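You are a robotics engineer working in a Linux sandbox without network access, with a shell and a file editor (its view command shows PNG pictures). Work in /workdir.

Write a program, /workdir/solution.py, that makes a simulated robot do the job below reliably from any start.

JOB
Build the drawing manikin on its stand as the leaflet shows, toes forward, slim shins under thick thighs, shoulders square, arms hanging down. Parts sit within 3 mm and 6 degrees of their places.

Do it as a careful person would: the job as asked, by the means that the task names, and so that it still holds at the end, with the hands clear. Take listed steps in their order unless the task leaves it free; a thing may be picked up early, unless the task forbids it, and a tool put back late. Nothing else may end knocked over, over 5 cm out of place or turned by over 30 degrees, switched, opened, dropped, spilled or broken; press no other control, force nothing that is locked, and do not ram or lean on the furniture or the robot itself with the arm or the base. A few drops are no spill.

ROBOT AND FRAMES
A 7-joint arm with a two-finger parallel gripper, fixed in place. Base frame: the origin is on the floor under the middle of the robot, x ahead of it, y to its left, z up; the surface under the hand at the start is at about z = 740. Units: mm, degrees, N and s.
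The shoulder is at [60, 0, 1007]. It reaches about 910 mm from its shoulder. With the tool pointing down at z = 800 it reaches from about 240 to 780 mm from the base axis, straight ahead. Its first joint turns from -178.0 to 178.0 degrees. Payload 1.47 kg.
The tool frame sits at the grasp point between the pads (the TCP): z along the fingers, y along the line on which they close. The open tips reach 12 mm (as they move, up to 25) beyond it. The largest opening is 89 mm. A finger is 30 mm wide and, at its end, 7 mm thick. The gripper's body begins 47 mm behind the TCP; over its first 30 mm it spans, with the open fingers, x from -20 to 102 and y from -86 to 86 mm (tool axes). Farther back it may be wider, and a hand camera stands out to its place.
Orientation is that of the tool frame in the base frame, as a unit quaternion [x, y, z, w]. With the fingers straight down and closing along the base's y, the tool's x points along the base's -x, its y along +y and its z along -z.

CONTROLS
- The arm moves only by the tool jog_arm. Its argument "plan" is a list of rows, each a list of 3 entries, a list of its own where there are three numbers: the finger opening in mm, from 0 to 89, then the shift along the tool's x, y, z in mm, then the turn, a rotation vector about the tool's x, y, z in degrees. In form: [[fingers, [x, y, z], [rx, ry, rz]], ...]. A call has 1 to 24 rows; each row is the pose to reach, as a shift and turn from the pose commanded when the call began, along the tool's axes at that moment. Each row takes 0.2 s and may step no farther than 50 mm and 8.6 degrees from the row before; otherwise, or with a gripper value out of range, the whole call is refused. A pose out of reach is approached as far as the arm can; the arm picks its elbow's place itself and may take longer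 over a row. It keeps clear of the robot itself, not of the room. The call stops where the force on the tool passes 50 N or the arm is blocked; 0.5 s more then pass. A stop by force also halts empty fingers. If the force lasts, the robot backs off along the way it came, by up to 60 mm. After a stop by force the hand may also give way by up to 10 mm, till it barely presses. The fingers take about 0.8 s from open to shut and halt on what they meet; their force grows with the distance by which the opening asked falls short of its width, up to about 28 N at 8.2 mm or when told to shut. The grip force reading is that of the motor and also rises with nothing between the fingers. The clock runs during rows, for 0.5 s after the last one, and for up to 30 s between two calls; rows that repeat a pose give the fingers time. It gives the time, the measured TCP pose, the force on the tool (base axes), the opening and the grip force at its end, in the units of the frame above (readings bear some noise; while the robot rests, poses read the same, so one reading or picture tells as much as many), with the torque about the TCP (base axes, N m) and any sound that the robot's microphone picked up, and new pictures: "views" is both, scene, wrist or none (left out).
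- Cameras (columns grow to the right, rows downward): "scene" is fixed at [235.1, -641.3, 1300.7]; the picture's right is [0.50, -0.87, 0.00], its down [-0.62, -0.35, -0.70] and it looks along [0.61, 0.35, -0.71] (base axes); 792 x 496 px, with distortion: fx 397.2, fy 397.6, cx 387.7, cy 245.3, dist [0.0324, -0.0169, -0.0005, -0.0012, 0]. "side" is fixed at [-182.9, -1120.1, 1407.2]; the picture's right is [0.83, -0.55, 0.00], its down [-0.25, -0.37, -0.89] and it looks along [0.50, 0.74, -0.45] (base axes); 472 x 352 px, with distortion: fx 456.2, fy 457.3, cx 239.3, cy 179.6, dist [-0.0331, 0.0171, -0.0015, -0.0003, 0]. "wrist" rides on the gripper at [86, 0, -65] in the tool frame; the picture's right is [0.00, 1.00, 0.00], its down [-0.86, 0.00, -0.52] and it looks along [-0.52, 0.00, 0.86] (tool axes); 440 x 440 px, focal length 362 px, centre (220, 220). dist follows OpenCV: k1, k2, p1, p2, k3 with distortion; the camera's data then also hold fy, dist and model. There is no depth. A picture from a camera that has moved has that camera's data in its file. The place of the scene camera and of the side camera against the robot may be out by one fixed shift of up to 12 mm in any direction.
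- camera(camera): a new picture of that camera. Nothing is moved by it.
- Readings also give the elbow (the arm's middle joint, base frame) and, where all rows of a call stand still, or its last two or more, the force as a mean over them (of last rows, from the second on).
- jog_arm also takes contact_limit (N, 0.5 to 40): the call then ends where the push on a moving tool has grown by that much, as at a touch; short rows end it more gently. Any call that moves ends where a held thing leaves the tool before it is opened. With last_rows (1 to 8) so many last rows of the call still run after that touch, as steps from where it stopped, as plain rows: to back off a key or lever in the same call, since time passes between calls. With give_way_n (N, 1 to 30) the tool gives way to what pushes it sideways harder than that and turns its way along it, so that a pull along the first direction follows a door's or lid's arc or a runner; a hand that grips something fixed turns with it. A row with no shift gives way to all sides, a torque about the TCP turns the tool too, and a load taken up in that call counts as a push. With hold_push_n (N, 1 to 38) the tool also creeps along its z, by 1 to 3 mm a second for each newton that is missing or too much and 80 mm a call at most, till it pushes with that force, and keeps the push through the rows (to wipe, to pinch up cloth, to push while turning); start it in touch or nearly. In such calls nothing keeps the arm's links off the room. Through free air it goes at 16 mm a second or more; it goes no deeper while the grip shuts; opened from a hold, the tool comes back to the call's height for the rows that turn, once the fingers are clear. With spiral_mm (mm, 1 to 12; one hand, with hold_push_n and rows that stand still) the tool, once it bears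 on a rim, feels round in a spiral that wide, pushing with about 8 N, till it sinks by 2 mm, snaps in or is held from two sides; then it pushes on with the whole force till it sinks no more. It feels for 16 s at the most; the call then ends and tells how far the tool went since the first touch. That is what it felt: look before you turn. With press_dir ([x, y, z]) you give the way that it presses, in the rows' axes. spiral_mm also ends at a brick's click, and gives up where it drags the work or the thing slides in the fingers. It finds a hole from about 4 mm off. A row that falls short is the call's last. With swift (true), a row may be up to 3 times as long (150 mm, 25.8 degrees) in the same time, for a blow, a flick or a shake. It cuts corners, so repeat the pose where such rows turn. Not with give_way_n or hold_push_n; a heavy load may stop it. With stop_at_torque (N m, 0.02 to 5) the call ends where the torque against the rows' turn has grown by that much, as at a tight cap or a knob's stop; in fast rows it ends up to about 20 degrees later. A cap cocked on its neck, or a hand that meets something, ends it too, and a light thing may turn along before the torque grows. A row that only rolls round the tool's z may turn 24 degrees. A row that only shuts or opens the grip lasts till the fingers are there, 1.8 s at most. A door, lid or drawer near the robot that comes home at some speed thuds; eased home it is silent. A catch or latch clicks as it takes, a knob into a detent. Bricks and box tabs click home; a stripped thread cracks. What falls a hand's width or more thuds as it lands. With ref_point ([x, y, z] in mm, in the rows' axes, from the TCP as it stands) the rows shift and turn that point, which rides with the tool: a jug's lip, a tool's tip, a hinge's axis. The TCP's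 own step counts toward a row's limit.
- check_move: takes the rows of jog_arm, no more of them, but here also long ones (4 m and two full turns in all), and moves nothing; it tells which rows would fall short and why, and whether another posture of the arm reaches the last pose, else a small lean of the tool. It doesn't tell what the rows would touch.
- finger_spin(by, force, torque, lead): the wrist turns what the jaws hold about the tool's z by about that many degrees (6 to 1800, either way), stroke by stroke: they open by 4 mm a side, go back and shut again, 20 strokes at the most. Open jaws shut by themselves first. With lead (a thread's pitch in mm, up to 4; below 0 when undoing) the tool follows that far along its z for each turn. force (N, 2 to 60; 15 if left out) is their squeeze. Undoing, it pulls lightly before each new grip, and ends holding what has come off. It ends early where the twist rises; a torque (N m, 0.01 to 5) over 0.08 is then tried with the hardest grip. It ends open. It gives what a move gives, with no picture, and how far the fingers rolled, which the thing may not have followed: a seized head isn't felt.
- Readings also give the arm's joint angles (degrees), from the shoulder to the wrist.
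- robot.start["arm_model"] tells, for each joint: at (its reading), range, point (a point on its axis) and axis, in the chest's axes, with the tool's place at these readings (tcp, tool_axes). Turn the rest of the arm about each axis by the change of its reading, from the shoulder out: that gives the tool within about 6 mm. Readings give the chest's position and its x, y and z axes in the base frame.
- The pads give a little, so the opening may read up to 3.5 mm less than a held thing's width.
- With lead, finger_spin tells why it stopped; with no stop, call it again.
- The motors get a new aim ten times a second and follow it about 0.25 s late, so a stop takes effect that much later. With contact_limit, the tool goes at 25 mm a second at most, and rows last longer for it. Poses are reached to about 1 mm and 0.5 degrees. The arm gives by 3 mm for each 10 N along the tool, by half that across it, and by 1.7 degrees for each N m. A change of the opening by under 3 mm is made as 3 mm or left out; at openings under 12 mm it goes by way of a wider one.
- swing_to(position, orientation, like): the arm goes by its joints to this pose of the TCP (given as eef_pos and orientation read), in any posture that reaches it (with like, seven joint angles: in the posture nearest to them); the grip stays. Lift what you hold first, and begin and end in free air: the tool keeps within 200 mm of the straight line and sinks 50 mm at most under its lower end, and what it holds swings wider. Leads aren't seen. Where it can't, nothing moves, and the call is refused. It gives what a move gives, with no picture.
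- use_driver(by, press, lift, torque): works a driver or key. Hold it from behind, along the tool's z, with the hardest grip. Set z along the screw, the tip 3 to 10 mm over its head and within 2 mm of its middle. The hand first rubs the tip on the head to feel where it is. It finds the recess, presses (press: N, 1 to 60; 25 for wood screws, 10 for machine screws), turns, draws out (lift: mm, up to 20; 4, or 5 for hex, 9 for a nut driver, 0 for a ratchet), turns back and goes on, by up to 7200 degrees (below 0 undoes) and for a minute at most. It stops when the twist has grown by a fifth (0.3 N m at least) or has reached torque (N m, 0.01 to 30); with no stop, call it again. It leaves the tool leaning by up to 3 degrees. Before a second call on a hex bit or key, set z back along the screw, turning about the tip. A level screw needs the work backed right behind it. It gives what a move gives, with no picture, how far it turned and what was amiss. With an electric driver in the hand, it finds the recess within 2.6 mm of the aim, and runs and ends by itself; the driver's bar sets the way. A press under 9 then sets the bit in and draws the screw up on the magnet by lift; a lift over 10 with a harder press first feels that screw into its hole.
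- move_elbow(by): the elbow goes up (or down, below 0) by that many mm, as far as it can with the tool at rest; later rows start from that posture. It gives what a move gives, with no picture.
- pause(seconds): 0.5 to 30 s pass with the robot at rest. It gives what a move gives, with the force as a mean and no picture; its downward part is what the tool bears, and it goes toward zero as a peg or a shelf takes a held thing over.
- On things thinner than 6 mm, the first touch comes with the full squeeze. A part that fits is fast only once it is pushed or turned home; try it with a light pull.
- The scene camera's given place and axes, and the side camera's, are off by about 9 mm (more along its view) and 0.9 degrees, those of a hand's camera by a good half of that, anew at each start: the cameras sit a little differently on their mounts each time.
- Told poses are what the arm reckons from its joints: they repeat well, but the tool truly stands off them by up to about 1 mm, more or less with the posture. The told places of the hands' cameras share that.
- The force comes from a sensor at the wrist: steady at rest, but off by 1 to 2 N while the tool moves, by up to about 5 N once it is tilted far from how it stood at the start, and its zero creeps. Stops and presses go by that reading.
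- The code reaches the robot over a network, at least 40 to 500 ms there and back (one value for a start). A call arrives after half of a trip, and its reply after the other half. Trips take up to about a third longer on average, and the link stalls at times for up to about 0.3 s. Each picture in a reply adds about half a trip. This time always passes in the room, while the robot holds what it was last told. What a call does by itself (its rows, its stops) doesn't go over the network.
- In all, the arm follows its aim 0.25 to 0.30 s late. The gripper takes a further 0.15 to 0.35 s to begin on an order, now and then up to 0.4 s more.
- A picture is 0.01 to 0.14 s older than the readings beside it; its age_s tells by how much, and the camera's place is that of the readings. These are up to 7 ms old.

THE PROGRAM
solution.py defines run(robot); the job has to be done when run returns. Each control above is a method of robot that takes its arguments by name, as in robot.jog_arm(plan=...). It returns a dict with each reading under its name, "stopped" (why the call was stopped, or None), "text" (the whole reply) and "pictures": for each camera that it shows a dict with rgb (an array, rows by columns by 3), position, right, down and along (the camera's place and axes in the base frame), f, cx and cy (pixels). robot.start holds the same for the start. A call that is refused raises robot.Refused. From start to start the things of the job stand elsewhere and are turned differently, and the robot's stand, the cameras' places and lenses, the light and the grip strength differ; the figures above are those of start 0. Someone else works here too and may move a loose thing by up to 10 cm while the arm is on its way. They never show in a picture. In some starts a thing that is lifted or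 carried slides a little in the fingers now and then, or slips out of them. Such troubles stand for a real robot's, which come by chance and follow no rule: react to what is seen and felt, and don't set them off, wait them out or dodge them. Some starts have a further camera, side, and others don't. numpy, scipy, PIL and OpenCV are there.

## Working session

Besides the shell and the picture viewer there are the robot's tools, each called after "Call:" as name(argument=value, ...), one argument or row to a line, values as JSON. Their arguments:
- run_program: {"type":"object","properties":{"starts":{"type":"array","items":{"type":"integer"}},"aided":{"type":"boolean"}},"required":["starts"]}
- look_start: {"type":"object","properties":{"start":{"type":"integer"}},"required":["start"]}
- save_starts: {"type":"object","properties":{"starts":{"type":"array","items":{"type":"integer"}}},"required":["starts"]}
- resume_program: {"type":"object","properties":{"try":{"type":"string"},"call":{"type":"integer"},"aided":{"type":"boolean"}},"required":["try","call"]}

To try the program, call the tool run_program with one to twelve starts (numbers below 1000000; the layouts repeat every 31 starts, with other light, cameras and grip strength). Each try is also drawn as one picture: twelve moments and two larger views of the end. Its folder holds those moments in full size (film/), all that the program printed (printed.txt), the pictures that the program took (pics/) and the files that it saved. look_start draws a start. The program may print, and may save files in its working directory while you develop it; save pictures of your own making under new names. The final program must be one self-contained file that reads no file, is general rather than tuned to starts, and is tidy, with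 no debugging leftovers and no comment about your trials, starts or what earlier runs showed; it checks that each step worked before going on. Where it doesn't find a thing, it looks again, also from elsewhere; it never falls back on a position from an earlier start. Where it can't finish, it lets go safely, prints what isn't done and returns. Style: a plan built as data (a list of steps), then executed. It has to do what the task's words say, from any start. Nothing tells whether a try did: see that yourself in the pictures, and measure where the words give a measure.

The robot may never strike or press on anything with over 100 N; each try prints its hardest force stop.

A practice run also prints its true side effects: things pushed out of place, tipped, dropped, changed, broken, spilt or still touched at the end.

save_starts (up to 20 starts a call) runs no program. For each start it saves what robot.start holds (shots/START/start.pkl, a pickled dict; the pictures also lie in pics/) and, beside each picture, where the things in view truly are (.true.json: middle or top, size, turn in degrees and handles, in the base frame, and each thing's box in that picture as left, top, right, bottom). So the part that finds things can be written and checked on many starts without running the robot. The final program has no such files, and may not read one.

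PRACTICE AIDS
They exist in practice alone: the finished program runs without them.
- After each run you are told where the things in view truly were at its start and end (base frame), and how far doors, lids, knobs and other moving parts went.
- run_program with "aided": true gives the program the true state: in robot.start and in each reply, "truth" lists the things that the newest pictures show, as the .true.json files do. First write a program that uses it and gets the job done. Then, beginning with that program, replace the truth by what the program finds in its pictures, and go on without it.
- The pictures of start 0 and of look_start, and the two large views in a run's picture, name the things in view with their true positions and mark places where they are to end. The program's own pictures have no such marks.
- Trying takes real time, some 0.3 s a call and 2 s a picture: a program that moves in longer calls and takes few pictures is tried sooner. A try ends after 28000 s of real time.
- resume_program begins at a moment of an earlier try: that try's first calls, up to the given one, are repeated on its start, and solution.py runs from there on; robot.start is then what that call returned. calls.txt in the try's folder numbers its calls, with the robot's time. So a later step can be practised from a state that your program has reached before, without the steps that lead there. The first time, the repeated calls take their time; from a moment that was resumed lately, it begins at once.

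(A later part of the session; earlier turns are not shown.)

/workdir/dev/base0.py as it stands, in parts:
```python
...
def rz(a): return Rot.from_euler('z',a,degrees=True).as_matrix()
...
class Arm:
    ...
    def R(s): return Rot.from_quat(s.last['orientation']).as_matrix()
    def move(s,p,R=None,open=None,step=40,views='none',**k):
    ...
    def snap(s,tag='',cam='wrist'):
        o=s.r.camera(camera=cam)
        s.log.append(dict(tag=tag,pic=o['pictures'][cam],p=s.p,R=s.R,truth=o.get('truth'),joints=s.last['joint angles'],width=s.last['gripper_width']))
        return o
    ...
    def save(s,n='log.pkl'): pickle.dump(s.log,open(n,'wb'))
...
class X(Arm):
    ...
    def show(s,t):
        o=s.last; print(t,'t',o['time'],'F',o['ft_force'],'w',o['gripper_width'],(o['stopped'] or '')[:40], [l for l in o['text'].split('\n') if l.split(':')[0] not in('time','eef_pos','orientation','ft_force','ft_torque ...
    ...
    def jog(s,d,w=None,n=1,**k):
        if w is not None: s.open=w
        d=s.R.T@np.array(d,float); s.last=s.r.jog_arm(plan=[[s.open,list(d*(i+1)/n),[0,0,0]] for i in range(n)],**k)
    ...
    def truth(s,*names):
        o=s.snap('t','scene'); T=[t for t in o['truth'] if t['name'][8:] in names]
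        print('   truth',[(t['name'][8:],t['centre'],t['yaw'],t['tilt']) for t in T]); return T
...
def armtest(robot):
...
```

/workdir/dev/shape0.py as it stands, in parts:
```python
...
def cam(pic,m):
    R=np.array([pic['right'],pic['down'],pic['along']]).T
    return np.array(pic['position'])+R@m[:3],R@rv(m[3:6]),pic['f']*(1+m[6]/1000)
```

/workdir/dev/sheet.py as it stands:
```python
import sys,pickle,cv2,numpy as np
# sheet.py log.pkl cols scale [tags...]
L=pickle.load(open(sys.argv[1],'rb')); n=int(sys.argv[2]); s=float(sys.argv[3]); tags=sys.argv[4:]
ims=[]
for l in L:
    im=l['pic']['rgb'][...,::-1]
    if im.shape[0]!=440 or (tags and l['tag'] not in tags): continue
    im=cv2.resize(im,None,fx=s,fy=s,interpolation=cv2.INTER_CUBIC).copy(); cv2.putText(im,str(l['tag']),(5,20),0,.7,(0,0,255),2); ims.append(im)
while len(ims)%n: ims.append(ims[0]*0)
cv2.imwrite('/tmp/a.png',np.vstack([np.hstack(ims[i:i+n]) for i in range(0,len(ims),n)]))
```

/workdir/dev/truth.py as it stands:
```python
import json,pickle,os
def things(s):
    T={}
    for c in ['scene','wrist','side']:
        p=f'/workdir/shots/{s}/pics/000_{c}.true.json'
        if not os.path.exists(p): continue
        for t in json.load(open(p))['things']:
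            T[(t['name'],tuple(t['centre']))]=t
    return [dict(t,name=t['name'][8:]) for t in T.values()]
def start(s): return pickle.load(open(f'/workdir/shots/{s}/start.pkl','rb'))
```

View /tmp/a.png

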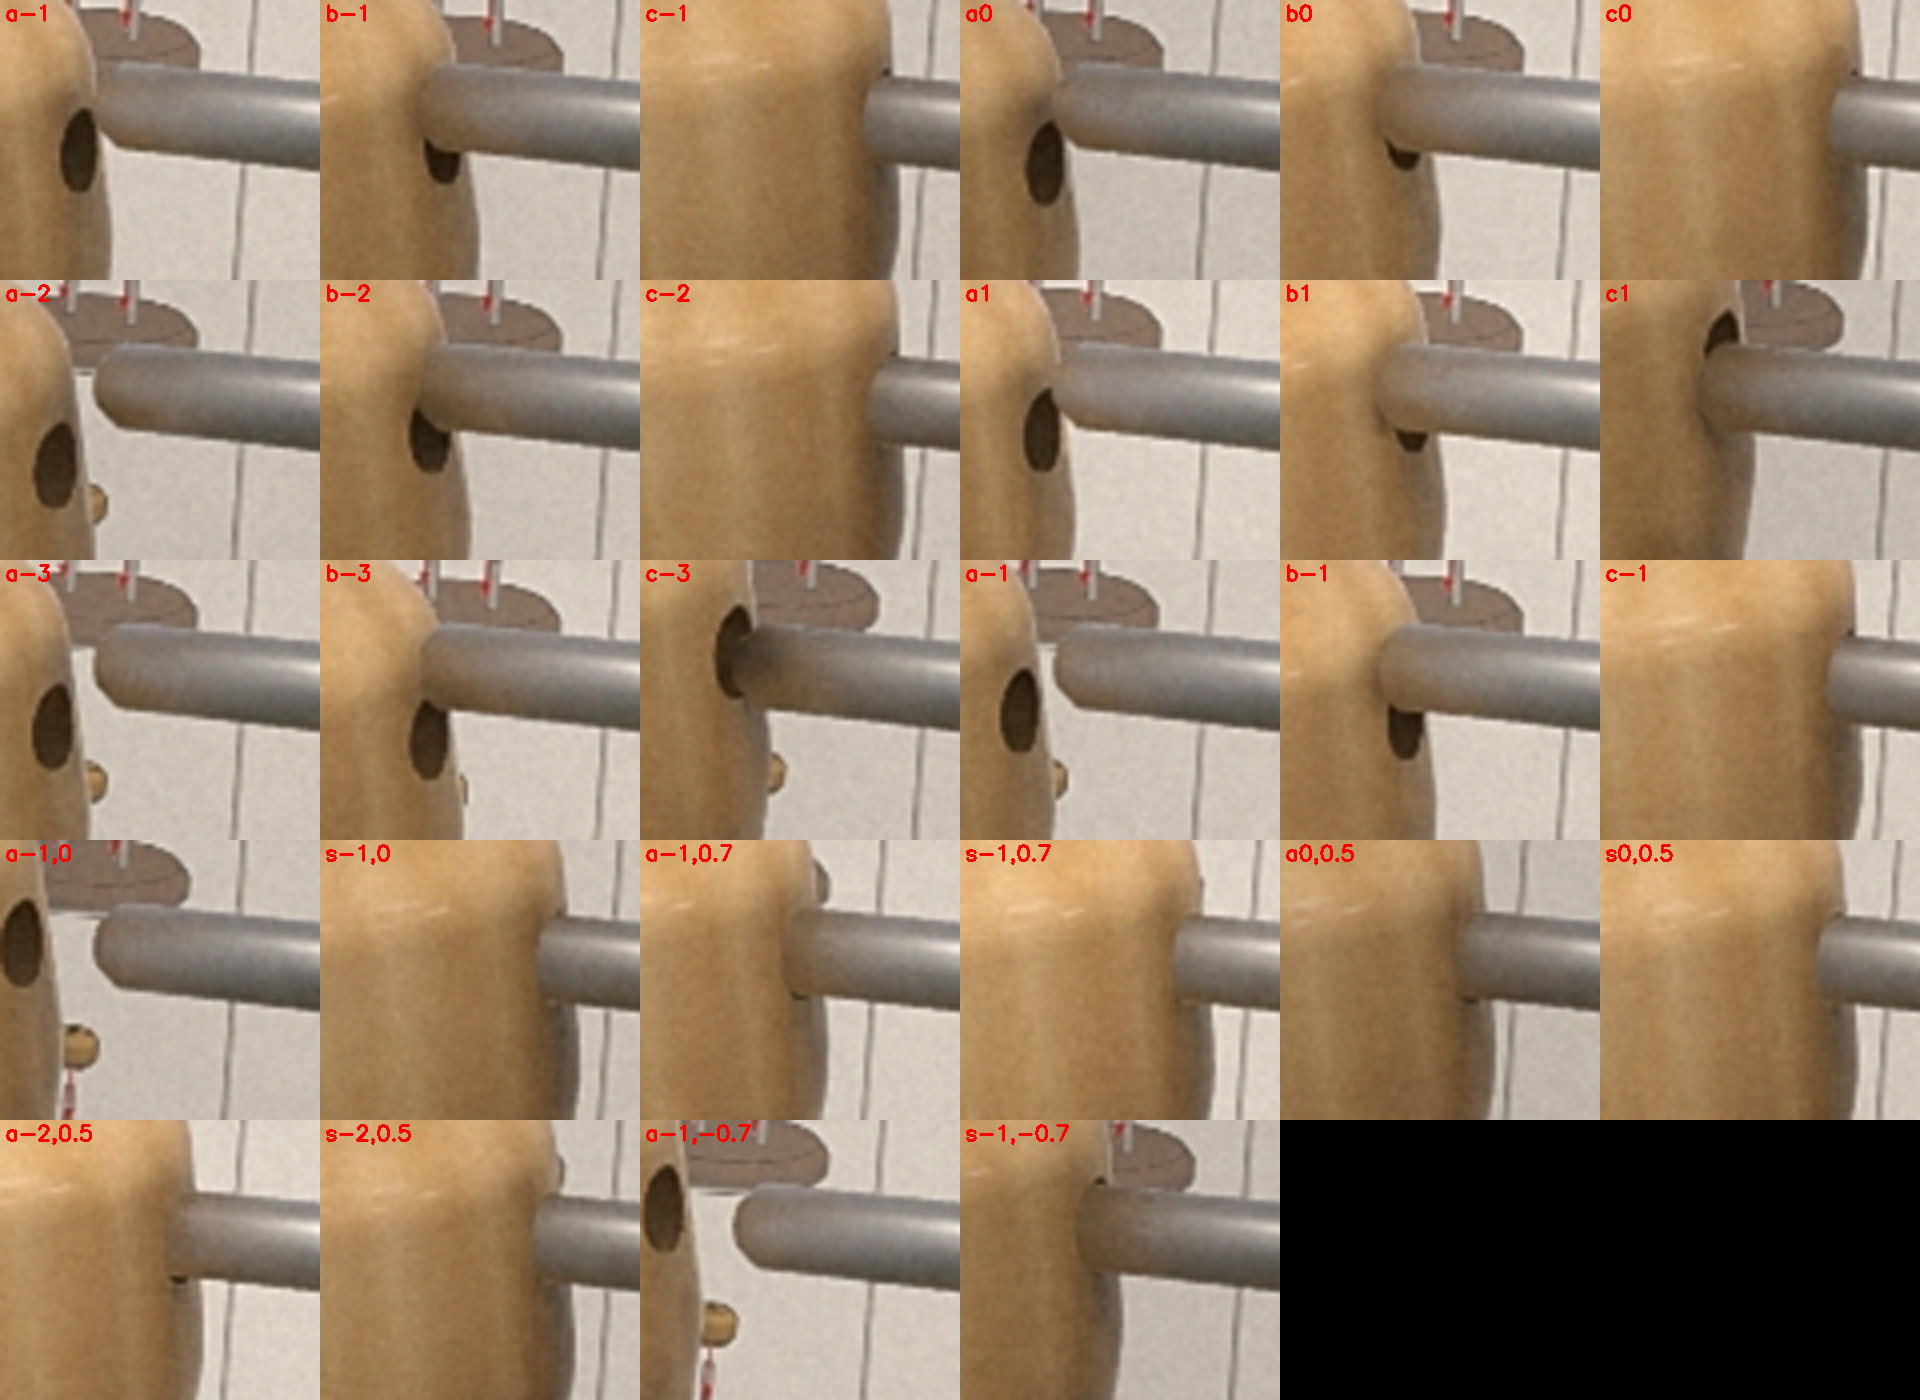

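```bash
cd /workdir; cp dev/base0.py solution.py; cat >> solution.py <<'E'
def run(robot):
    a,tr,path,go,at=armtest(robot)
    try:
        df=-1
        go((19,df,4))
        path([(d,df,4) for d in np.linspace(18,5,8)]); tr(f'b{df}')
        path([(5,df,z) for z in np.linspace(4,-2,20)],contact_limit=1.5); tr(f'c{df}')
        for d1 in (0,-3,-6):
            q=at(); path([(d,df,0) for d in np.linspace(q[0],d1,6)]); tr(f'in{d1}'); a.truth('arm','chest','hips')
            path([(d1,df,z) for z in np.linspace(0,-2,8)],contact_limit=1); tr(f'sw{d1}'); a.truth('arm','chest','hips')
        q=at(); path([(d,df,-.5) for d in np.linspace(q[0],-1,6)]); tr(f'back'); a.truth('arm','chest','hips')
        a.jog([0,0,0],21); a.show('open'); a.snap('open'); a.truth('arm','chest','hips')
        a.move(a.p-a.R[:,2]*12,step=2); a.snap('out'); a.truth('arm','chest','hips')
        a.move(a.p-a.R[:,2]*60,step=20); a.snap('out2'); a.truth('arm','chest','hips')
    finally: a.save()
E
```

```text
(no output)
```

Call:
resume_program(
  try="013_start0",
  call=293,
  aided=true,
)

```text
start 0: the program ran to its end; ended at 452 s after 37 calls; force stops 0; side effects: none; picture: runs/018_start0/film.png
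truly, at the start (base frame, mm): manikin stand middle [458.0, -176.0, 774.0], turned 94.0 degrees; manikin foot middle [310.0, 126.0, 757.0], turned -130.0 degrees; manikin shin middle [404.0, 42.0, 791.0], turned 139.0 degrees; manikin thigh middle [295.0, 29.0, 795.0], turned -84.0 degrees; manikin foot middle [404.0, -459.0, 757.0], turned 100.0 degrees; manikin shin middle [330.0, -166.0, 791.0], turned 21.0 degrees; manikin thigh middle [584.0, -65.0, 795.0], turned -3.0 degrees; manikin hips middle [454.0, 19.0, 783.0], turned -85.0 degrees; manikin waist ball middle [442.0, 213.0, 759.0], turned 168.0 degrees; manikin chest middle [540.0, -409.0, 787.0], turned 141.0 degrees; manikin head middle [578.0, -288.0, 775.0], turned -145.0 degrees; manikin arm middle [434.0, 264.0, 757.0], turned 91.0 degrees; manikin arm middle [452.0, -509.0, 757.0], turned -89.0 degrees; manikin work board middle [441.0, -123.0, 750.0], turned -89.0 degrees; manikin leaflet middle [764.0, -80.0, 873.0], turned -80.0 degrees
truly, at the end (base frame, mm): manikin stand middle [457.0, -174.0, 774.0], turned 94.0 degrees; manikin foot middle [471.0, -193.0, 777.0], turned 93.0 degrees; manikin shin middle [456.0, -154.0, 827.0], turned 132.0 degrees; manikin thigh middle [456.0, -154.0, 901.0], turned -89.0 degrees; manikin foot middle [468.0, -153.0, 777.0], turned 93.0 degrees; manikin shin middle [459.0, -194.0, 827.0], turned 16.0 degrees; manikin thigh middle [459.0, -194.0, 901.0], turned -9.0 degrees; manikin hips middle [457.0, -174.0, 967.0], turned -86.0 degrees; manikin waist ball middle [457.0, -174.0, 977.0], turned 161.0 degrees; manikin chest middle [457.0, -174.0, 1025.0], turned 93.0 degrees; manikin head middle [457.0, -174.0, 1075.0], turned -152.0 degrees; manikin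 arm middle [434.0, 261.0, 755.0], turned 91.0 degrees; manikin arm middle [459.0, -206.0, 975.0], turned -87.0 degrees; manikin work board middle [441.0, -123.0, 750.0], turned -89.0 degrees; manikin leaflet middle [764.0, -80.0, 873.0], turned -80.0 degrees
57.0, -175.0, 1025.0] 94.0 0 depth 10 Fz 0.5 STOP
in0 [ 0.7  -0.38  0.54] chest [456.0, -173.0, 1025.0] 93.0 2 depth 12 Fz -0.7 
   truth [('hips', [457.0, -174.0, 967.0], -86.0, 0), ('chest', [456.0, -173.0, 1025.0], 93.0, 2), ('arm', [434.0, 261.0, 755.0], 91.0, 88), ('arm', [458.0, -209.0, 976.0], -86.0, 0)]
sw0 [-0.64 -1.28 -1.26] chest [457.0, -175.0, 1025.0] 93.0 0 depth 16 Fz 0.2 STOP
   truth [('hips', [457.0, -174.0, 967.0], -86.0, 0), ('chest', [457.0, -175.0, 1025.0], 93.0, 0), ('arm', [434.0, 261.0, 755.0], 91.0, 88), ('arm', [459.0, -208.0, 975.0], -86.0, 0)]
in-3 [-3.06 -1.15  0.24] chest [457.0, -172.0, 1025.0] 93.0 2 depth 15 Fz -0.9 
   truth [('hips', [457.0, -174.0, 967.0], -86.0, 0), ('chest', [457.0, -172.0, 1025.0], 93.0, 2), ('arm', [434.0, 261.0, 755.0], 91.0, 88), ('arm', [459.0, -206.0, 976.0], -86.0, 0)]
sw-3 [-2.84 -1.43 -1.16] chest [457.0, -174.0, 1025.0] 94.0 0 depth 17 Fz -0.2 STOP
   truth [('hips', [457.0, -174.0, 967.0], -86.0, 0), ('chest', [457.0, -174.0, 1025.0], 94.0, 0), ('arm', [434.0, 261.0, 755.0], 91.0, 88), ('arm', [459.0, -206.0, 975.0], -86.0, 0)]
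in-6 [-5.89 -0.84 -0.46] chest [456.0, -171.0, 1025.0] 94.0 1 depth 17 Fz -0.8 
   truth [('hips', [457.0, -171.0, 967.0], -86.0, 0), ('chest', [456.0, -171.0, 1025.0], 94.0, 1), ('arm', [434.0, 261.0, 755.0], 91.0, 88), ('arm', [458.0, -203.0, 976.0], -86.0, 0)]
sw-6 [-5.58 -0.92 -1.06] chest [456.0, -171.0, 1025.0] 94.0 0 depth 16 Fz 0.1 STOP
   truth [('hips', [457.0, -171.0, 967.0], -86.0, 0), ('chest', [456.0, -171.0, 1025.0], 94.0, 0), ('arm', [434.0, 261.0, 755.0], 91.0, 88), ('arm', [458.0, -203.0, 975.0], -86.0, 0)]
back [-1.4  -0.53 -0.46] chest [456.0, -175.0, 1025.0] 93.0 0 depth 16 Fz -0.8 
   truth [('hips', [457.0, -175.0, 967.0], -86.0, 0), ('chest', [456.0, -175.0, 1025.0], 93.0, 0), ('arm', [434.0, 261.0, 755.0], 91.0, 88), ('arm', [458.0, -207.0, 975.0], -86.0, 0)]
open t 446.1 F [1.1, -2.2, -0.3] w 21.3  
   truth [('hips', [456.0, -173.0, 967.0], -86.0, 0), ('chest', [455.0, -173.0, 1025.0], 93.0, 0), ('arm', [434.0, 261.0, 755.0], 91.0, 88), ('arm', [458.0, -205.0, 975.0], -86.0, 1)]
   truth [('hips', [457.0, -174.0, 967.0], -86.0, 0), ('chest', [457.0, -174.0, 1025.0], 93.0, 0), ('arm', [434.0, 261.0, 755.0], 91.0, 88), ('arm', [459.0, -206.0, 975.0], -87.0, 1)]
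   truth [('hips', [457.0, -174.0, 967.0], -86.0, 0), ('chest', [457.0, -174.0, 1025.0], 93.0, 0), ('arm', [434.0, 261.0, 755.0], 91.0, 88), ('arm', [459.0, -206.0, 975.0], -87.0, 1)]
```

```bash
cd /workdir; python3 dev/sheet.py runs/018_start0/log.pkl 4 1.1
```

```text
(no output)
```

View /tmp/a.png

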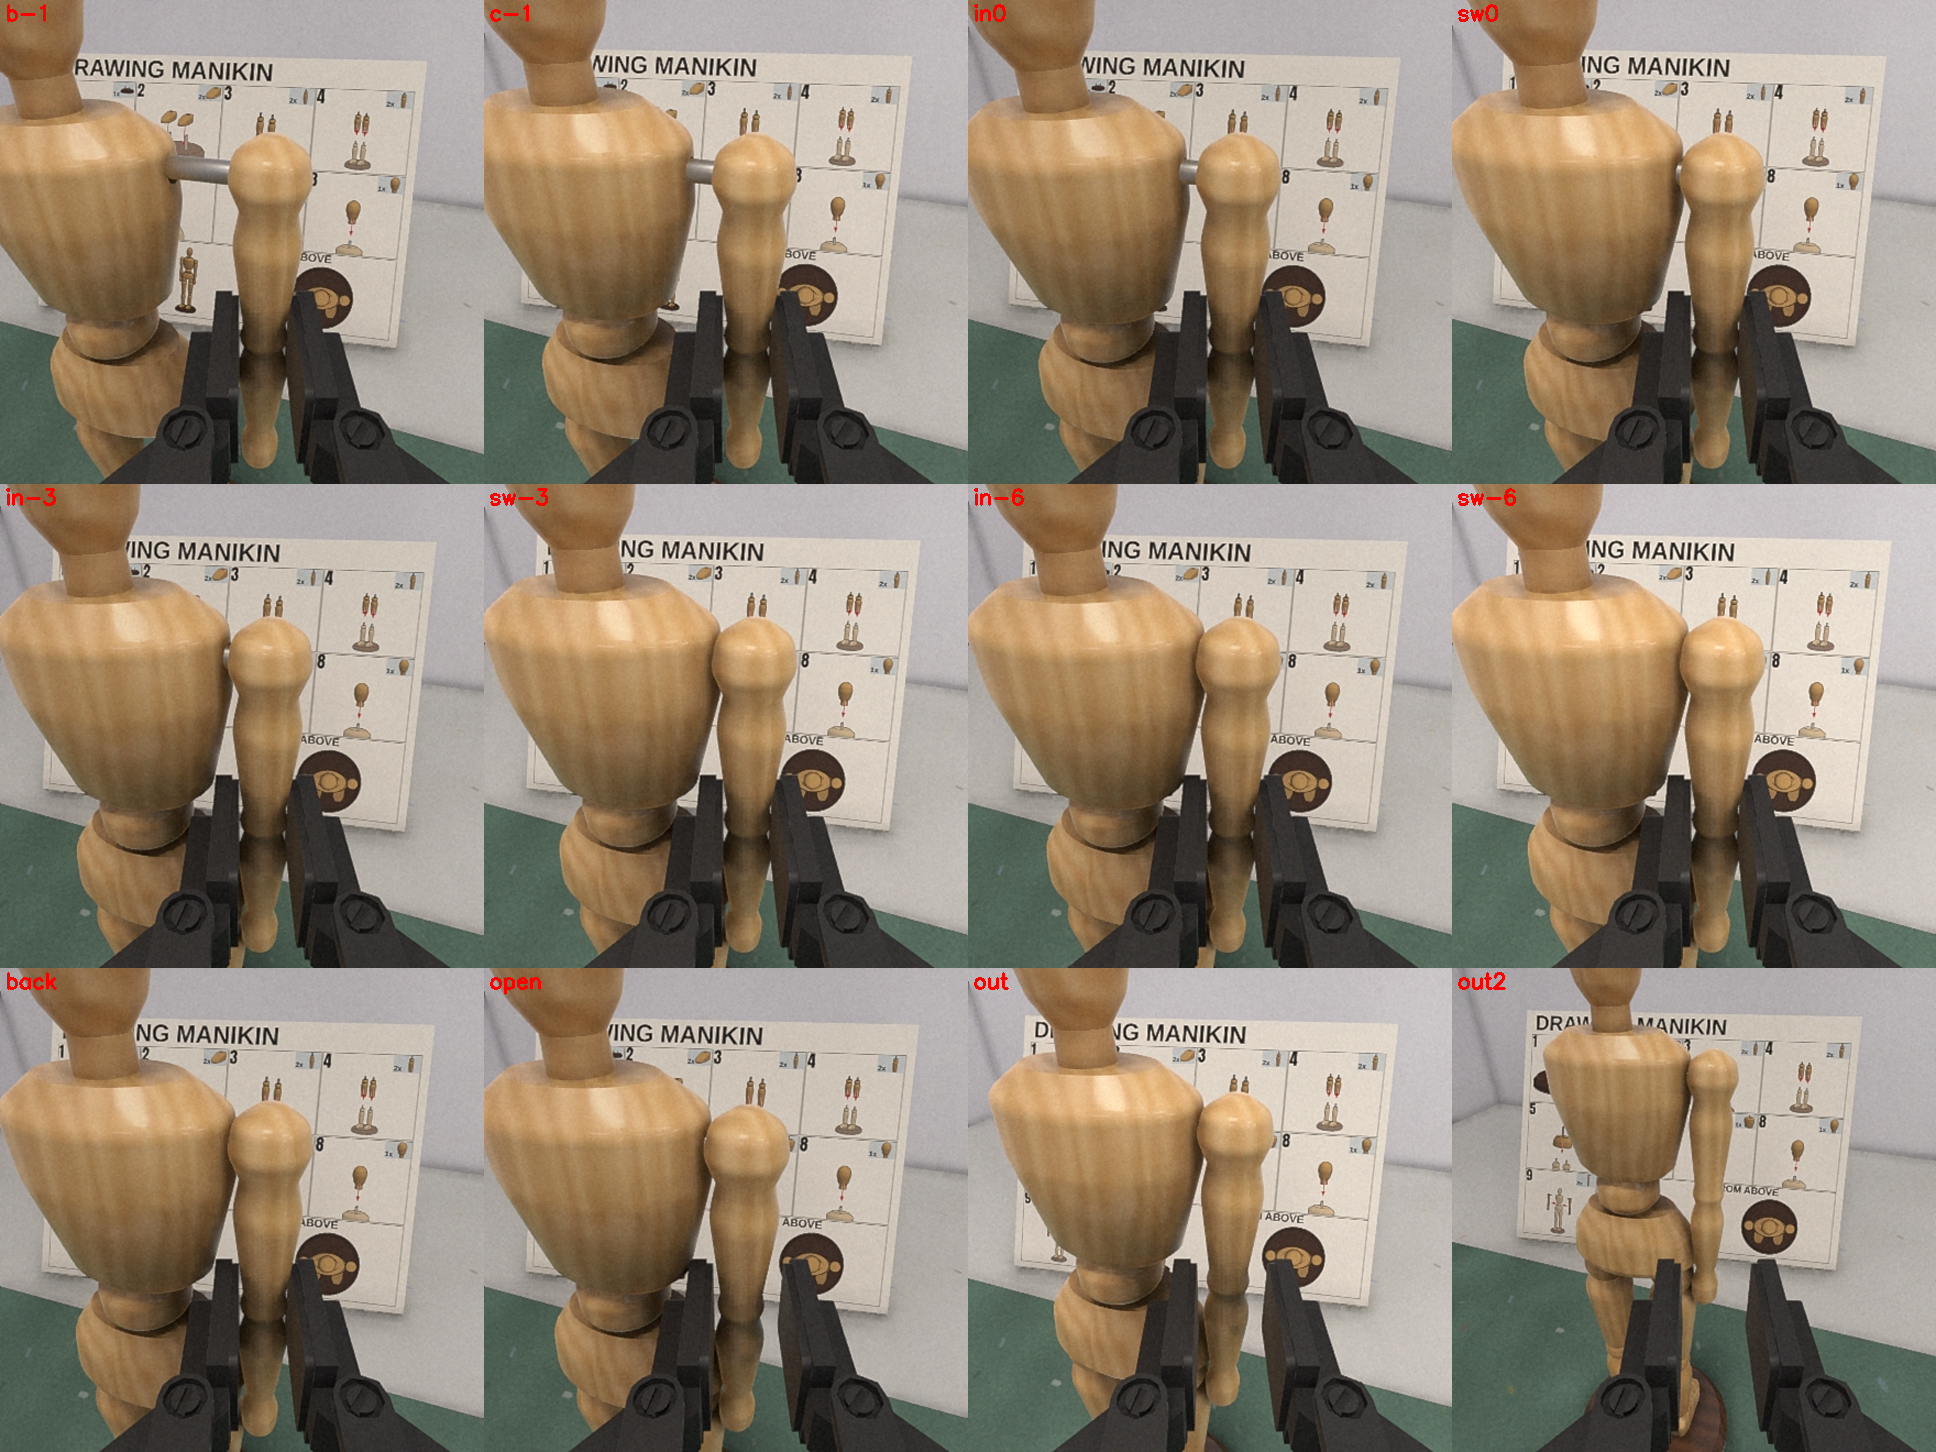

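```bash
cd /workdir
python3 - <<'E'
import cv2,numpy as np,glob,os
fs=[f'shots/{s}/pics/000_side.png' for s in range(31) if os.path.exists(f'shots/{s}/pics/000_side.png')][:12]; print(fs)
ims=[cv2.resize(cv2.imread(f),(472,352)) for f in fs]
while len(ims)%4: ims.append(ims[0]*0)
cv2.imwrite('/tmp/a.png',np.vstack([np.hstack(ims[i:i+4]) for i in range(0,len(ims),4)]))
import sys; sys.path.insert(0,'dev')
from truth import *; from lib0 import rz
for s in range(31):
    T=things(s); b=[t for t in T if t['name']=='work board'][0]; l=[t for t in T if t['name']=='leaflet']; st=[t for t in T if t['name']=='stand'][0]
    R=rz(b['yaw']).T; c=np.array(b['centre']); S=start(s)
    print(s,b['centre'][:2],b['yaw'],'leaf',l and ((R@(l[0]['centre']-c))[:2].round(),l[0]['yaw']-b['yaw']),'stand',(R@(st['centre']-c))[:2].round(),round(np.hypot(st['centre'][0]-60,st['centre'][1])),len(T),np.round(S['eef_pos']),np.round(S['chest position']))
E
```

```text
['shots/0/pics/000_side.png', 'shots/1/pics/000_side.png', 'shots/2/pics/000_side.png', 'shots/3/pics/000_side.png', 'shots/4/pics/000_side.png', 'shots/5/pics/000_side.png', 'shots/6/pics/000_side.png', 'shots/7/pics/000_side.png', 'shots/8/pics/000_side.png', 'shots/9/pics/000_side.png', 'shots/10/pics/000_side.png', 'shots/11/pics/000_side.png']
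0 [441.0, -123.0] -89.0 leaf (array([-37., 324.]), 9.0) stand [53. 16.] 435 15 [ 449. -111. 1007.] [  -0.    0. 1007.]Traceback (most recent call last):
  File "<stdin>", line 9, in <module>
IndexError: list index out of range
```

View /tmp/a.png

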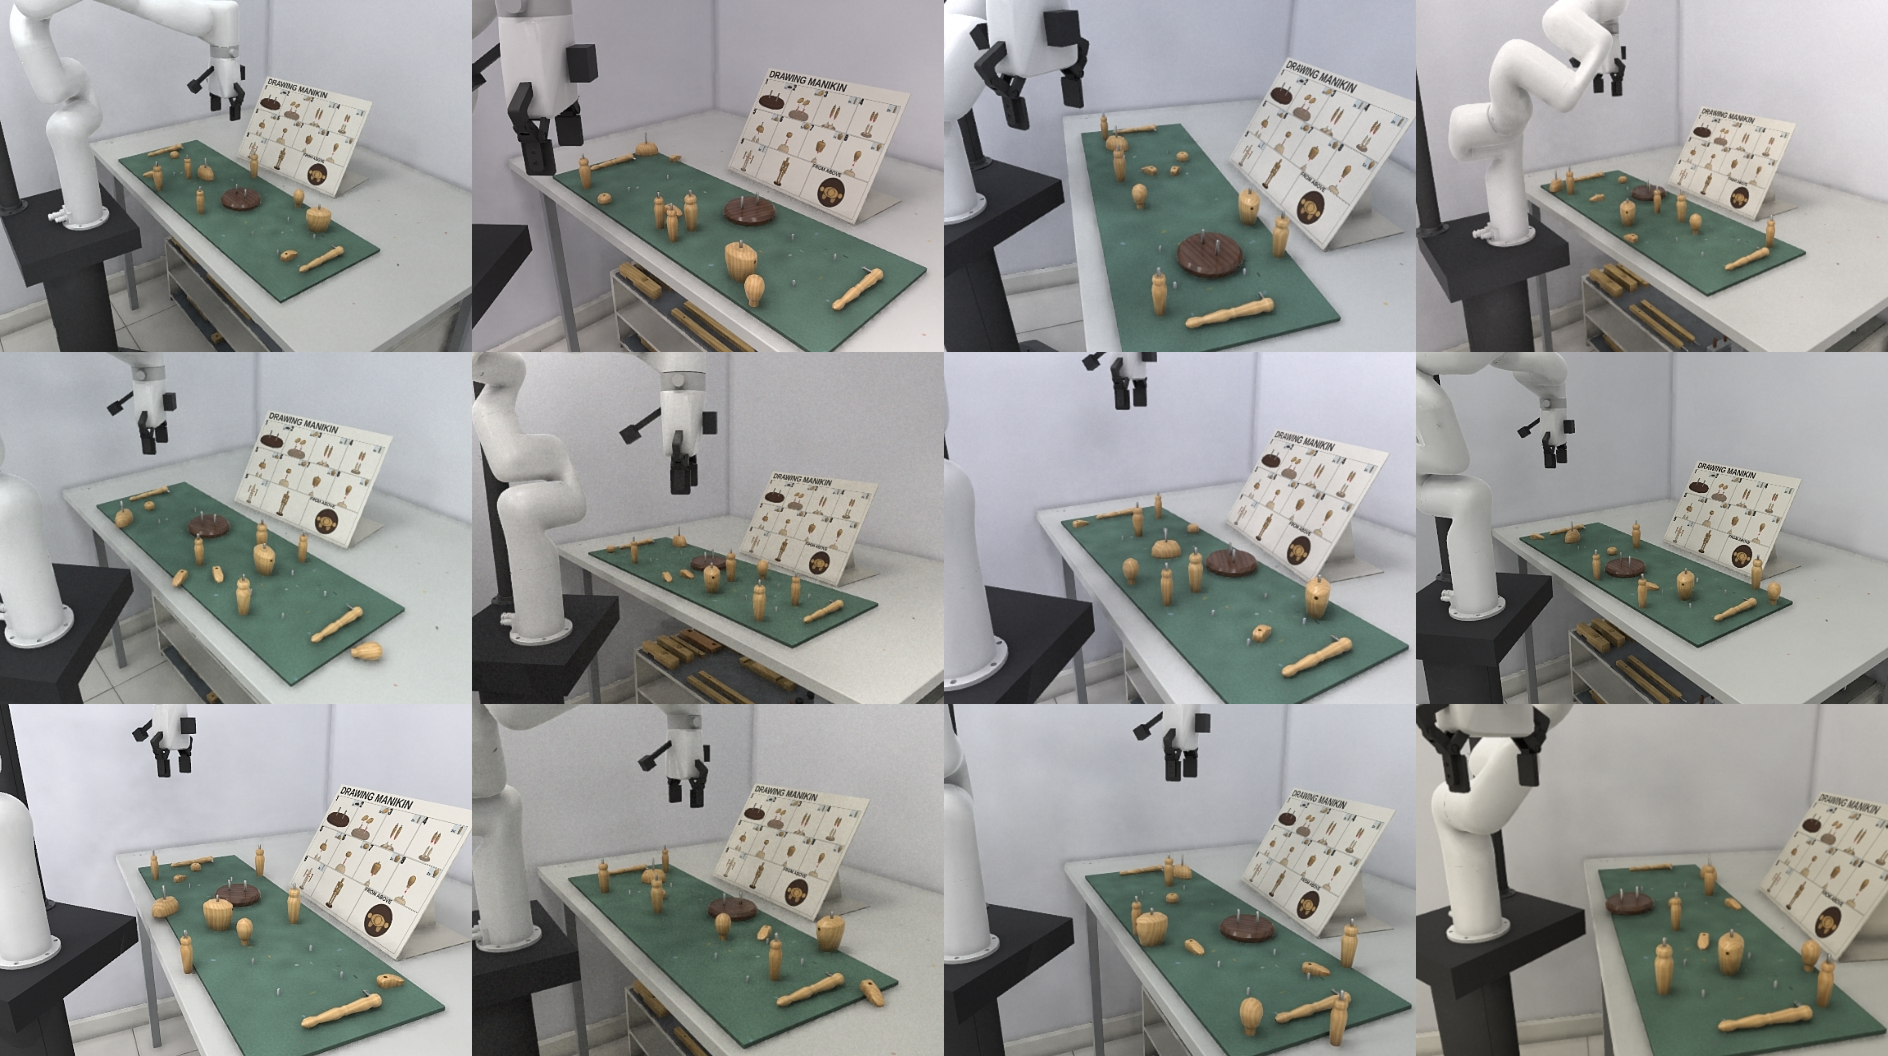

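```bash
cd /workdir; python3 - <<'E'
import cv2,numpy as np,glob,os,pickle
import sys; sys.path.insert(0,'dev')
from truth import *; from lib0 import rz
for s in range(31):
    T=things(s); b=[t for t in T if t['name']=='work board']; l=[t for t in T if t['name']=='leaflet']; st=[t for t in T if t['name']=='stand']
    if not b: print(s,'noboard',len(T),[t['name'] for t in T]); continue
    b=b[0]; R=rz(b['yaw']).T; c=np.array(b['centre']); S=start(s)
    print(s,b['centre'][:2],b['yaw'],'leaf',l and ((R@(l[0]['centre']-c))[:2].round(),l[0]['yaw']-b['yaw']),'stand',st and (R@(st[0]['centre']-c))[:2].round(),len(T),np.round(S['eef_pos']),np.round(S['joint angles']))
L=pickle.load(open('runs/006_start0/log.pkl','rb')); print([(i,l['tag'],l['width']) for i,l in enumerate(L) if 't' not in l])
print(start(0)['arm_model'])
E
```

```text
0 [441.0, -123.0] -89.0 leaf (array([-37., 324.]), 9.0) stand [53. 16.] 15 [ 449. -111. 1007.] [-42. -15.  24. 125.   7.  69. 158.]
1 noboard 13 ['stand', 'foot', 'shin', 'thigh', 'foot', 'shin', 'thigh', 'hips', 'waist ball', 'chest', 'head', 'arm', 'arm']
2 noboard 13 ['stand', 'foot', 'shin', 'thigh', 'foot', 'shin', 'thigh', 'hips', 'waist ball', 'chest', 'head', 'arm', 'arm']
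3 [441.0, -99.0] -92.0 leaf [] stand [-118.   81.] 14 [ 371.   -7. 1102.] [  82.  -61.  -42.  120.  -38.  108. -136.]
4 [354.0, 339.0] -45.0 leaf [] stand [-91.  30.] 14 [196. 389. 997.] [  71.  -12.   -0.  125.    0.   67. -109.]
5 noboard 13 ['stand', 'foot', 'shin', 'thigh', 'foot', 'shin', 'thigh', 'hips', 'waist ball', 'chest', 'head', 'arm', 'arm']
6 [286.0, 412.0] -44.0 leaf [] stand [62. 87.] 14 [ 150.  479. 1090.] [  79.    2.    1.   94.    0.   84. -101.]
7 [371.0, 321.0] -43.0 leaf [] stand [ 31. -48.] 14 [ 138.  373. 1033.] [  78.  -19.   -0.  125.   -0.   74. -102.]
8 [389.0, 304.0] -45.0 leaf [] stand [-85.  28.] 14 [ 180.  406. 1054.] [  73.  -11.    0.  114.    0.   77. -106.]
9 [428.0, -102.0] -91.0 leaf (array([-46., 318.]), 1.0) stand [37. 93.] 15 [ 459.  -38. 1002.] [  77.  -44.  -63.  123.  -39.   82. -152.]
10 [442.0, 296.0] -45.0 leaf (array([-21., 319.]), -8.0) stand [100.  66.] 15 [ 394.  315. 1067.] [  43.   -4.    1.  105.    0.   79. -137.]
11 noboard 13 ['stand', 'foot', 'shin', 'thigh', 'foot', 'shin', 'thigh', 'hips', 'waist ball', 'chest', 'head', 'arm', 'arm']
12 [380.0, 378.0] -47.0 leaf (array([-26., 327.]), 0.0) stand [-52.  87.] 15 [ 441.  302. 1016.] [  35.    2.    3.  107.   -0.   71. -142.]
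13 noboard 13 ['stand', 'foot', 'shin', 'thigh', 'foot', 'shin', 'thigh', 'hips', 'waist ball', 'chest', 'head', 'arm', 'arm']
14 [420.0, 270.0] -46.0 leaf [] stand [ -48. -103.] 14 [ 156.  361. 1096.] [  74.  -20.    1.  116.    0.   84. -105.]
15 [431.0, 394.0] -44.0 leaf [] stand [ 1. 45.] 14 [ 371.  127. 1100.] [  70.  -35.  -33.  120.  -18.   90. -138.]
16 [468.0, 328.0] -45.0 leaf [] stand [-76. -30.] 14 [ 195.  312. 1064.] [  64.  -27.    2.  127.    1.   80. -114.]
17 [346.0, 345.0] -45.0 leaf (array([ -1., 315.]), 0.0) stand [103.  54.] 15 [ 478.  213. 1077.] [  27.   -2.    0.  101.    0.   81. -153.]
18 [437.0, 254.0] -43.0 leaf [] stand [-96. -85.] 14 [ 445.   44. 1047.] [  84.  -42.  -56.  120.  -34.   88. -142.]
19 noboard 13 ['stand', 'foot', 'shin', 'thigh', 'foot', 'shin', 'thigh', 'hips', 'waist ball', 'chest', 'head', 'arm', 'arm']
20 [460.0, 444.0] -46.0 leaf [] stand [ -34. -119.] 14 [ 211.  380. 1021.] [  69.  -13.   -1.  122.   -0.   71. -111.]
21 noboard 13 ['stand', 'foot', 'shin', 'thigh', 'foot', 'shin', 'thigh', 'hips', 'waist ball', 'chest', 'head', 'arm', 'arm']
22 [390.0, 308.0] -45.0 leaf [] stand [   2. -121.] 14 [ 423.  126. 1021.] [  91.  -39.  -56.  124.  -32.   81. -132.]
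23 [422.0, 356.0] -45.0 leaf [] stand [  3. -11.] 14 [ 375.  114. 1083.] [  69.  -36.  -35.  123.  -20.   88. -139.]
24 [424.0, 269.0] -45.0 leaf [] stand [-37.  38.] 14 [ 461.   44. 1017.] [  90.  -45.  -62.  121.  -39.   86. -140.]
25 noboard 13 ['stand', 'foot', 'shin', 'thigh', 'foot', 'shin', 'thigh', 'hips', 'waist ball', 'chest', 'head', 'arm', 'arm']
26 [438.0, -10.0] -90.0 leaf [] stand [  9. -17.] 14 [ 390.  -33. 1098.] [-81. -51.  44. 119.  33. 100. 138.]
27 [425.0, -86.0] -92.0 leaf [] stand [-13.   9.] 14 [ 360.  -21. 1102.] [-86. -61.  41. 121.  37. 108. 130.]
28 [360.0, 334.0] -46.0 leaf [] stand [118. -47.] 14 [ 178.  391. 1094.] [  72.  -13.    1.  110.    0.   83. -107.]
29 [439.0, 331.0] -44.0 leaf (array([-16., 327.]), -11.0) stand [-140.   34.] 15 [ 439.  304. 1037.] [  36.    1.    2.  104.   -0.   75. -141.]
30 noboard 13 ['stand', 'foot', 'shin', 'thigh', 'foot', 'shin', 'thigh', 'hips', 'waist ball', 'chest', 'head', 'arm', 'arm']
[(0, 'g', 88.8), (1, 'g', 88.8), (2, 'g', 50.0), (3, 'gw', 50.0), (4, 'g', 28.1), (5, 'gw', 28.1), (6, 'g', 0.0), (7, 'gw', 0.0)]
{'at': [-42.46, -15.28, 23.99, 124.84, 6.59, 69.21, 158.44], 'range': [[-175.0, 175.0], [-116.0, 118.0], [-175.0, 175.0], [-3.0, 181.0], [-175.0, 175.0], [-95.0, 178.0], [-175.0, 175.0]], 'point': [[60.0, 0.0, 0.0], [60.0, 0.0, 0.0], [3.0, 52.1, 282.6], [51.6, 36.6, 295.3], [378.1, -82.9, 246.3], [378.1, -82.9, 246.3], [449.0, -110.8, 149.4]], 'axis': [[0.0, 0.0, 1.0], [0.675, 0.7378, 0.0], [-0.1944, 0.1779, 0.9647], [0.3274, 0.9388, -0.1071], [0.87, -0.3438, -0.3534], [0.3676, 0.93, 0.0002], [0.0016, -0.0003, -1.0]], 'slides': [False, False, False, False, False, False, False], 'tcp': [449.2, -110.9, -0.4], 'tool_axes': [[-1.0, 0.0, -0.0016], [0.0, 1.0, -0.0003], [0.0016, -0.0003, -1.0]]}
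```

```bash
cd /workdir; cat > /tmp/g.py <<'E'
import sys; sys.path.insert(0,'/workdir/dev')
from shape0 import *
import itertools
def tip(w): return 12+np.sqrt(55**2-(w/2-9)**2)-42.04
def boxes(w):
    t=tip(w); h=w/2; B=[]
    for s in (1,-1):
        for x,y0,y1,z0,z1 in [(15,h,h+7,t-14,t),(15,h,h+13,t-45,t-14),(12,h+4,h+27,t-60,t-38),(12,h/2+10,max(h+27,52)+8,-80,t-55)]:
            B.append([[-x,min(s*y0,s*y1),z0],[x,max(s*y0,s*y1),z1]])
    B+=[[[-20,-45,-75],[20,45,-47]],[[-38,-52,-160],[38,52,-75]],[[-55,-25,-130],[-30,25,-75]],[[70,-16,-90],[108,16,-52]],[[35,-8,-140],[90,8,-75]]]
    return np.array(B,float)
L=pickle.load(open('/workdir/runs/006_start0/log.pkl','rb'))[:8]; F=pickle.load(open('/workdir/dev/fit0.pkl','rb'))
ims=[]
for i in (0,1,4,3,5):
    l=L[i]; pic=l['pic']; wr=pic['rgb'].shape[0]==440
    C=cam(pic,F['mount'] if wr else np.zeros(7)); 
    def pj(X):
        Y=(X@l['R'].T+l['p']-C[0])@C[1]
        if wr: return Y[:,:2]/Y[:,2:]*C[2]+220
        return cv2.projectPoints(Y,np.zeros(3),np.zeros(3),np.array([[pic['f'],0,pic['cx']],[0,pic['fy'],pic['cy']],[0,0,1]]),np.array(pic['dist']))[0][:,0]
    Bx=boxes(l['width']); allp=pj(Bx.reshape(-1,3)); 
    if wr: x0,y0,n=0,0,440; Bx=Bx[:8]
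    else: n=int(np.ptp(allp,axis=0).max()+50); x0,y0=np.maximum(0,np.int32((allp.min(0)+allp.max(0))/2-n/2))
    S=640/n; im=cv2.resize(np.pad(pic['rgb'],((0,n),(0,n),(0,0)))[y0:y0+n,x0:x0+n,::-1],(640,640),interpolation=cv2.INTER_CUBIC); im=np.uint8(255*(im/255.)**.6).copy()
    for b in Bx:
        V=np.array(list(itertools.product(*b.T))); u=(pj(V)-[x0,y0]+.5)*S
        for a,c in itertools.combinations(range(8),2):
            if bin(a^c).count('1')==1: cv2.line(im,tuple(np.int32(u[a])),tuple(np.int32(u[c])),(0,0,255),1)
    ims.append(im); print(l['R'].round(2),l['p'],C[0])
ims.append(cv2.resize(cv2.imread('/workdir/shots/2/pics/000_side.png')[:200,:200],(640,640),interpolation=cv2.INTER_CUBIC))
cv2.imwrite('/tmp/a.png',np.vstack([np.hstack(ims[:3]),np.hstack(ims[3:])]))
E
python3 /tmp/g.py
```

```text
[[ 0.5  -0.87  0.  ]
 [-0.87 -0.5  -0.  ]
 [ 0.    0.   -1.  ]] [ 419.8 -501.  1049.5] [ 235.1 -641.3 1300.7]
[[ 0.86  0.5   0.  ]
 [ 0.5  -0.86 -0.  ]
 [-0.    0.   -1.  ]] [ 420.3 -500.2 1050.3] [ 235.1 -641.3 1300.7]
[[ 0.87  0.5   0.  ]
 [ 0.5  -0.87 -0.  ]
 [-0.    0.   -1.  ]] [ 420.3 -500.2 1050.2] [ 235.1 -641.3 1300.7]
[[ 0.87  0.5   0.  ]
 [ 0.5  -0.87 -0.  ]
 [-0.    0.   -1.  ]] [ 420.3 -500.2 1050.2] [ 492.87309874 -451.1973802  1117.03230789]
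[[ 0.87  0.5   0.  ]
 [ 0.5  -0.87 -0.  ]
 [-0.    0.   -1.  ]] [ 420.3 -500.2 1050.2] [ 492.87309874 -451.1972752  1117.03230789]
```

View /tmp/a.png

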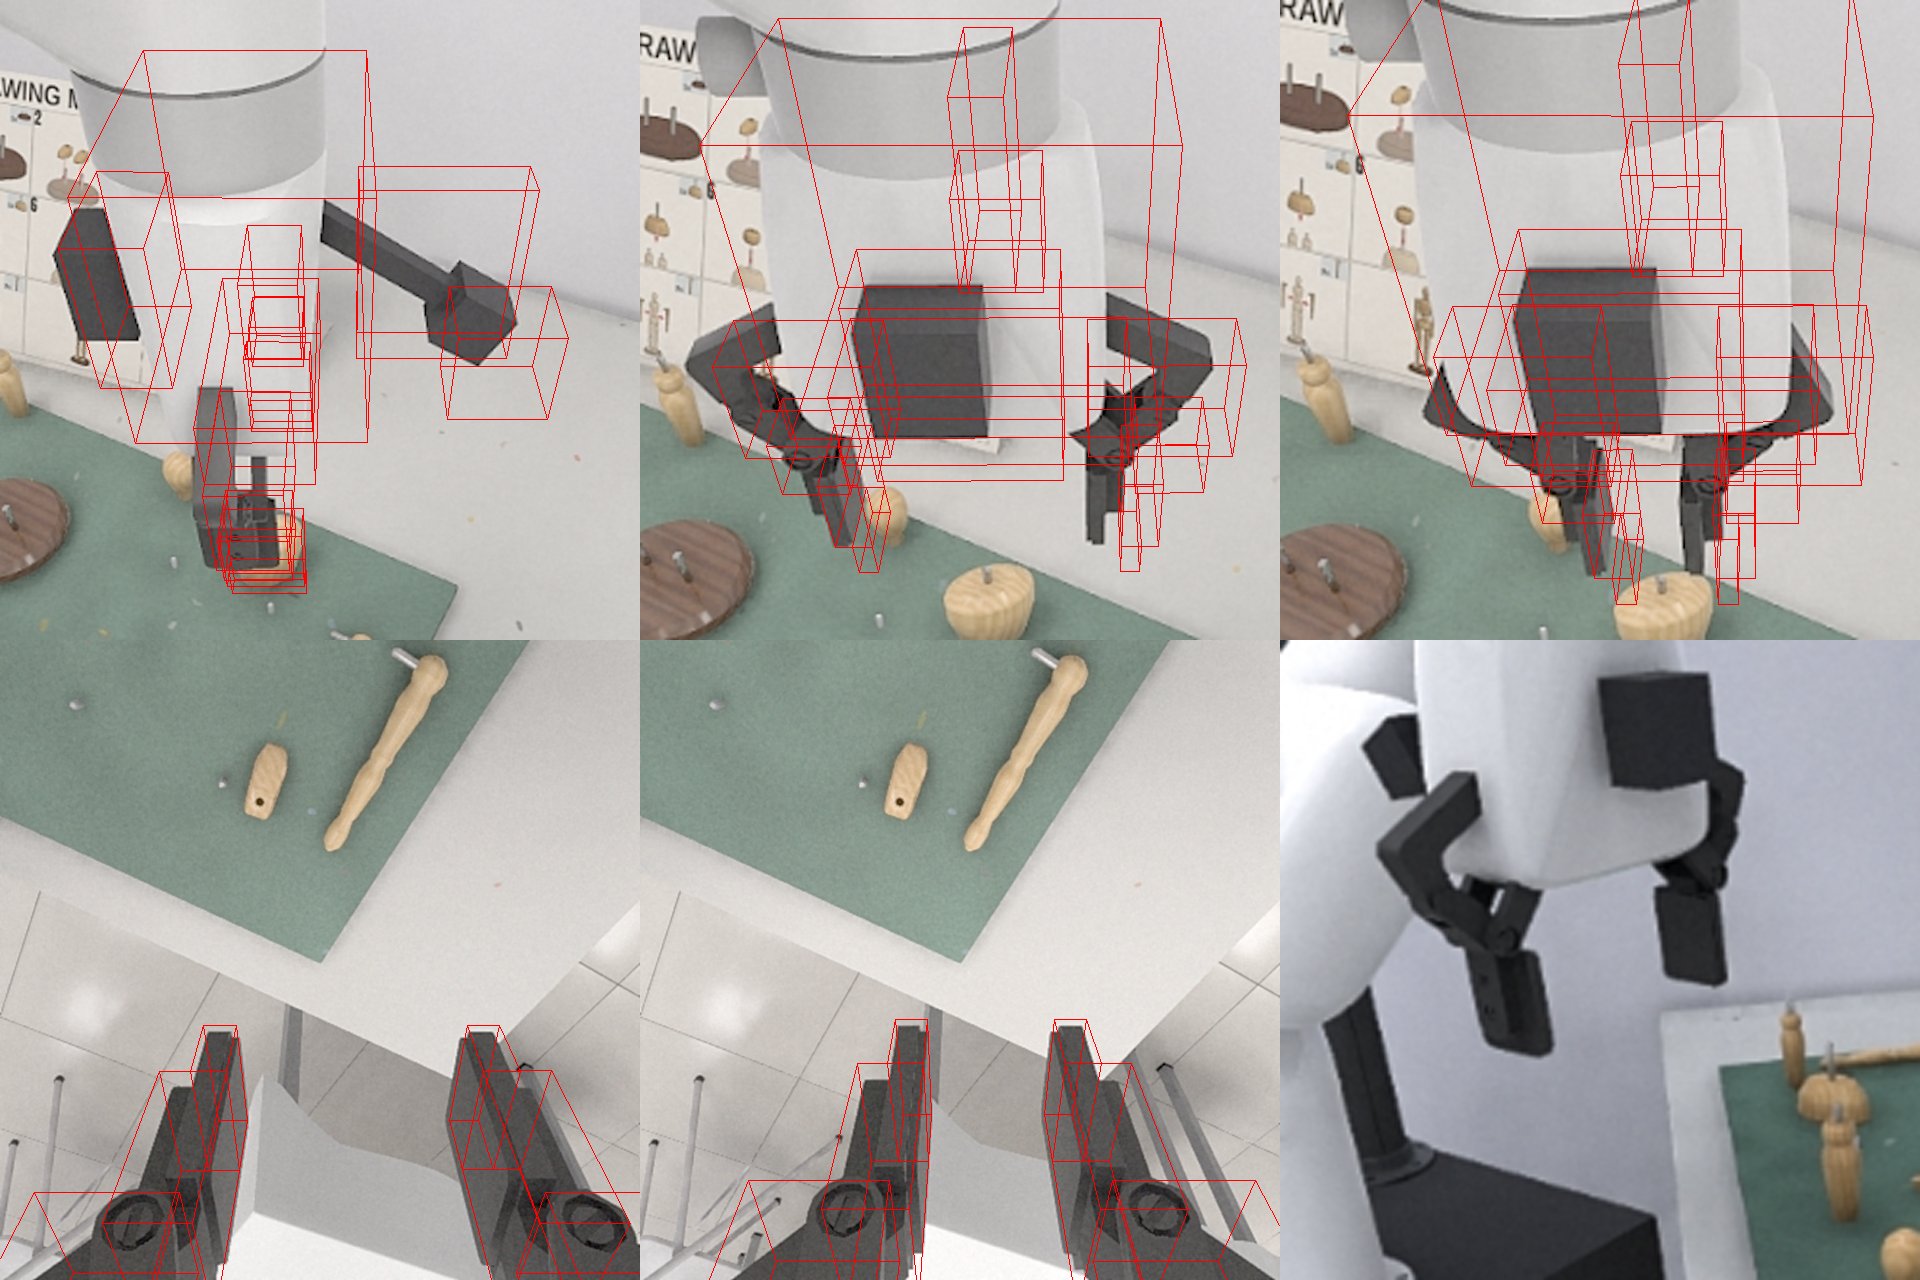

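```bash
cd /workdir; python3 - <<'E'
import cv2,glob,numpy as np,pickle
fs=sorted(glob.glob('runs/010_start0/pics/*_wrist.png'))[1:]
print(len(fs),[f[-13:-10] for f in fs])
pick=[0,2,3,4, 10,12,13,14, 25,27,28,29, 30,32,33,34]
ims=[cv2.imread(fs[i]) for i in pick]
L=[l for l in pickle.load(open('runs/012_start0/log.pkl','rb')) if l['pic']['rgb'].shape[0]==440]
ims+=[l['pic']['rgb'][...,::-1] for l in L if l['tag'] in('waist ball over','chest pre','chest over','chest after','head pre','head over','head seated','head after')]
ims=[cv2.resize(i,(320,320),interpolation=cv2.INTER_AREA) for i in ims]
cv2.imwrite('/tmp/a.png',np.vstack([np.hstack(ims[i:i+6]) for i in range(0,24,6)]))
E
```

```text
40 ['006', '013', '019', '025', '029', '036', '045', '050', '058', '062', '069', '079', '084', '090', '094', '100', '110', '114', '120', '125', '131', '137', '141', '146', '150', '156', '162', '166', '172', '176', '182', '190', '194', '200', '204', '210', '216', '220', '226', '230']
```

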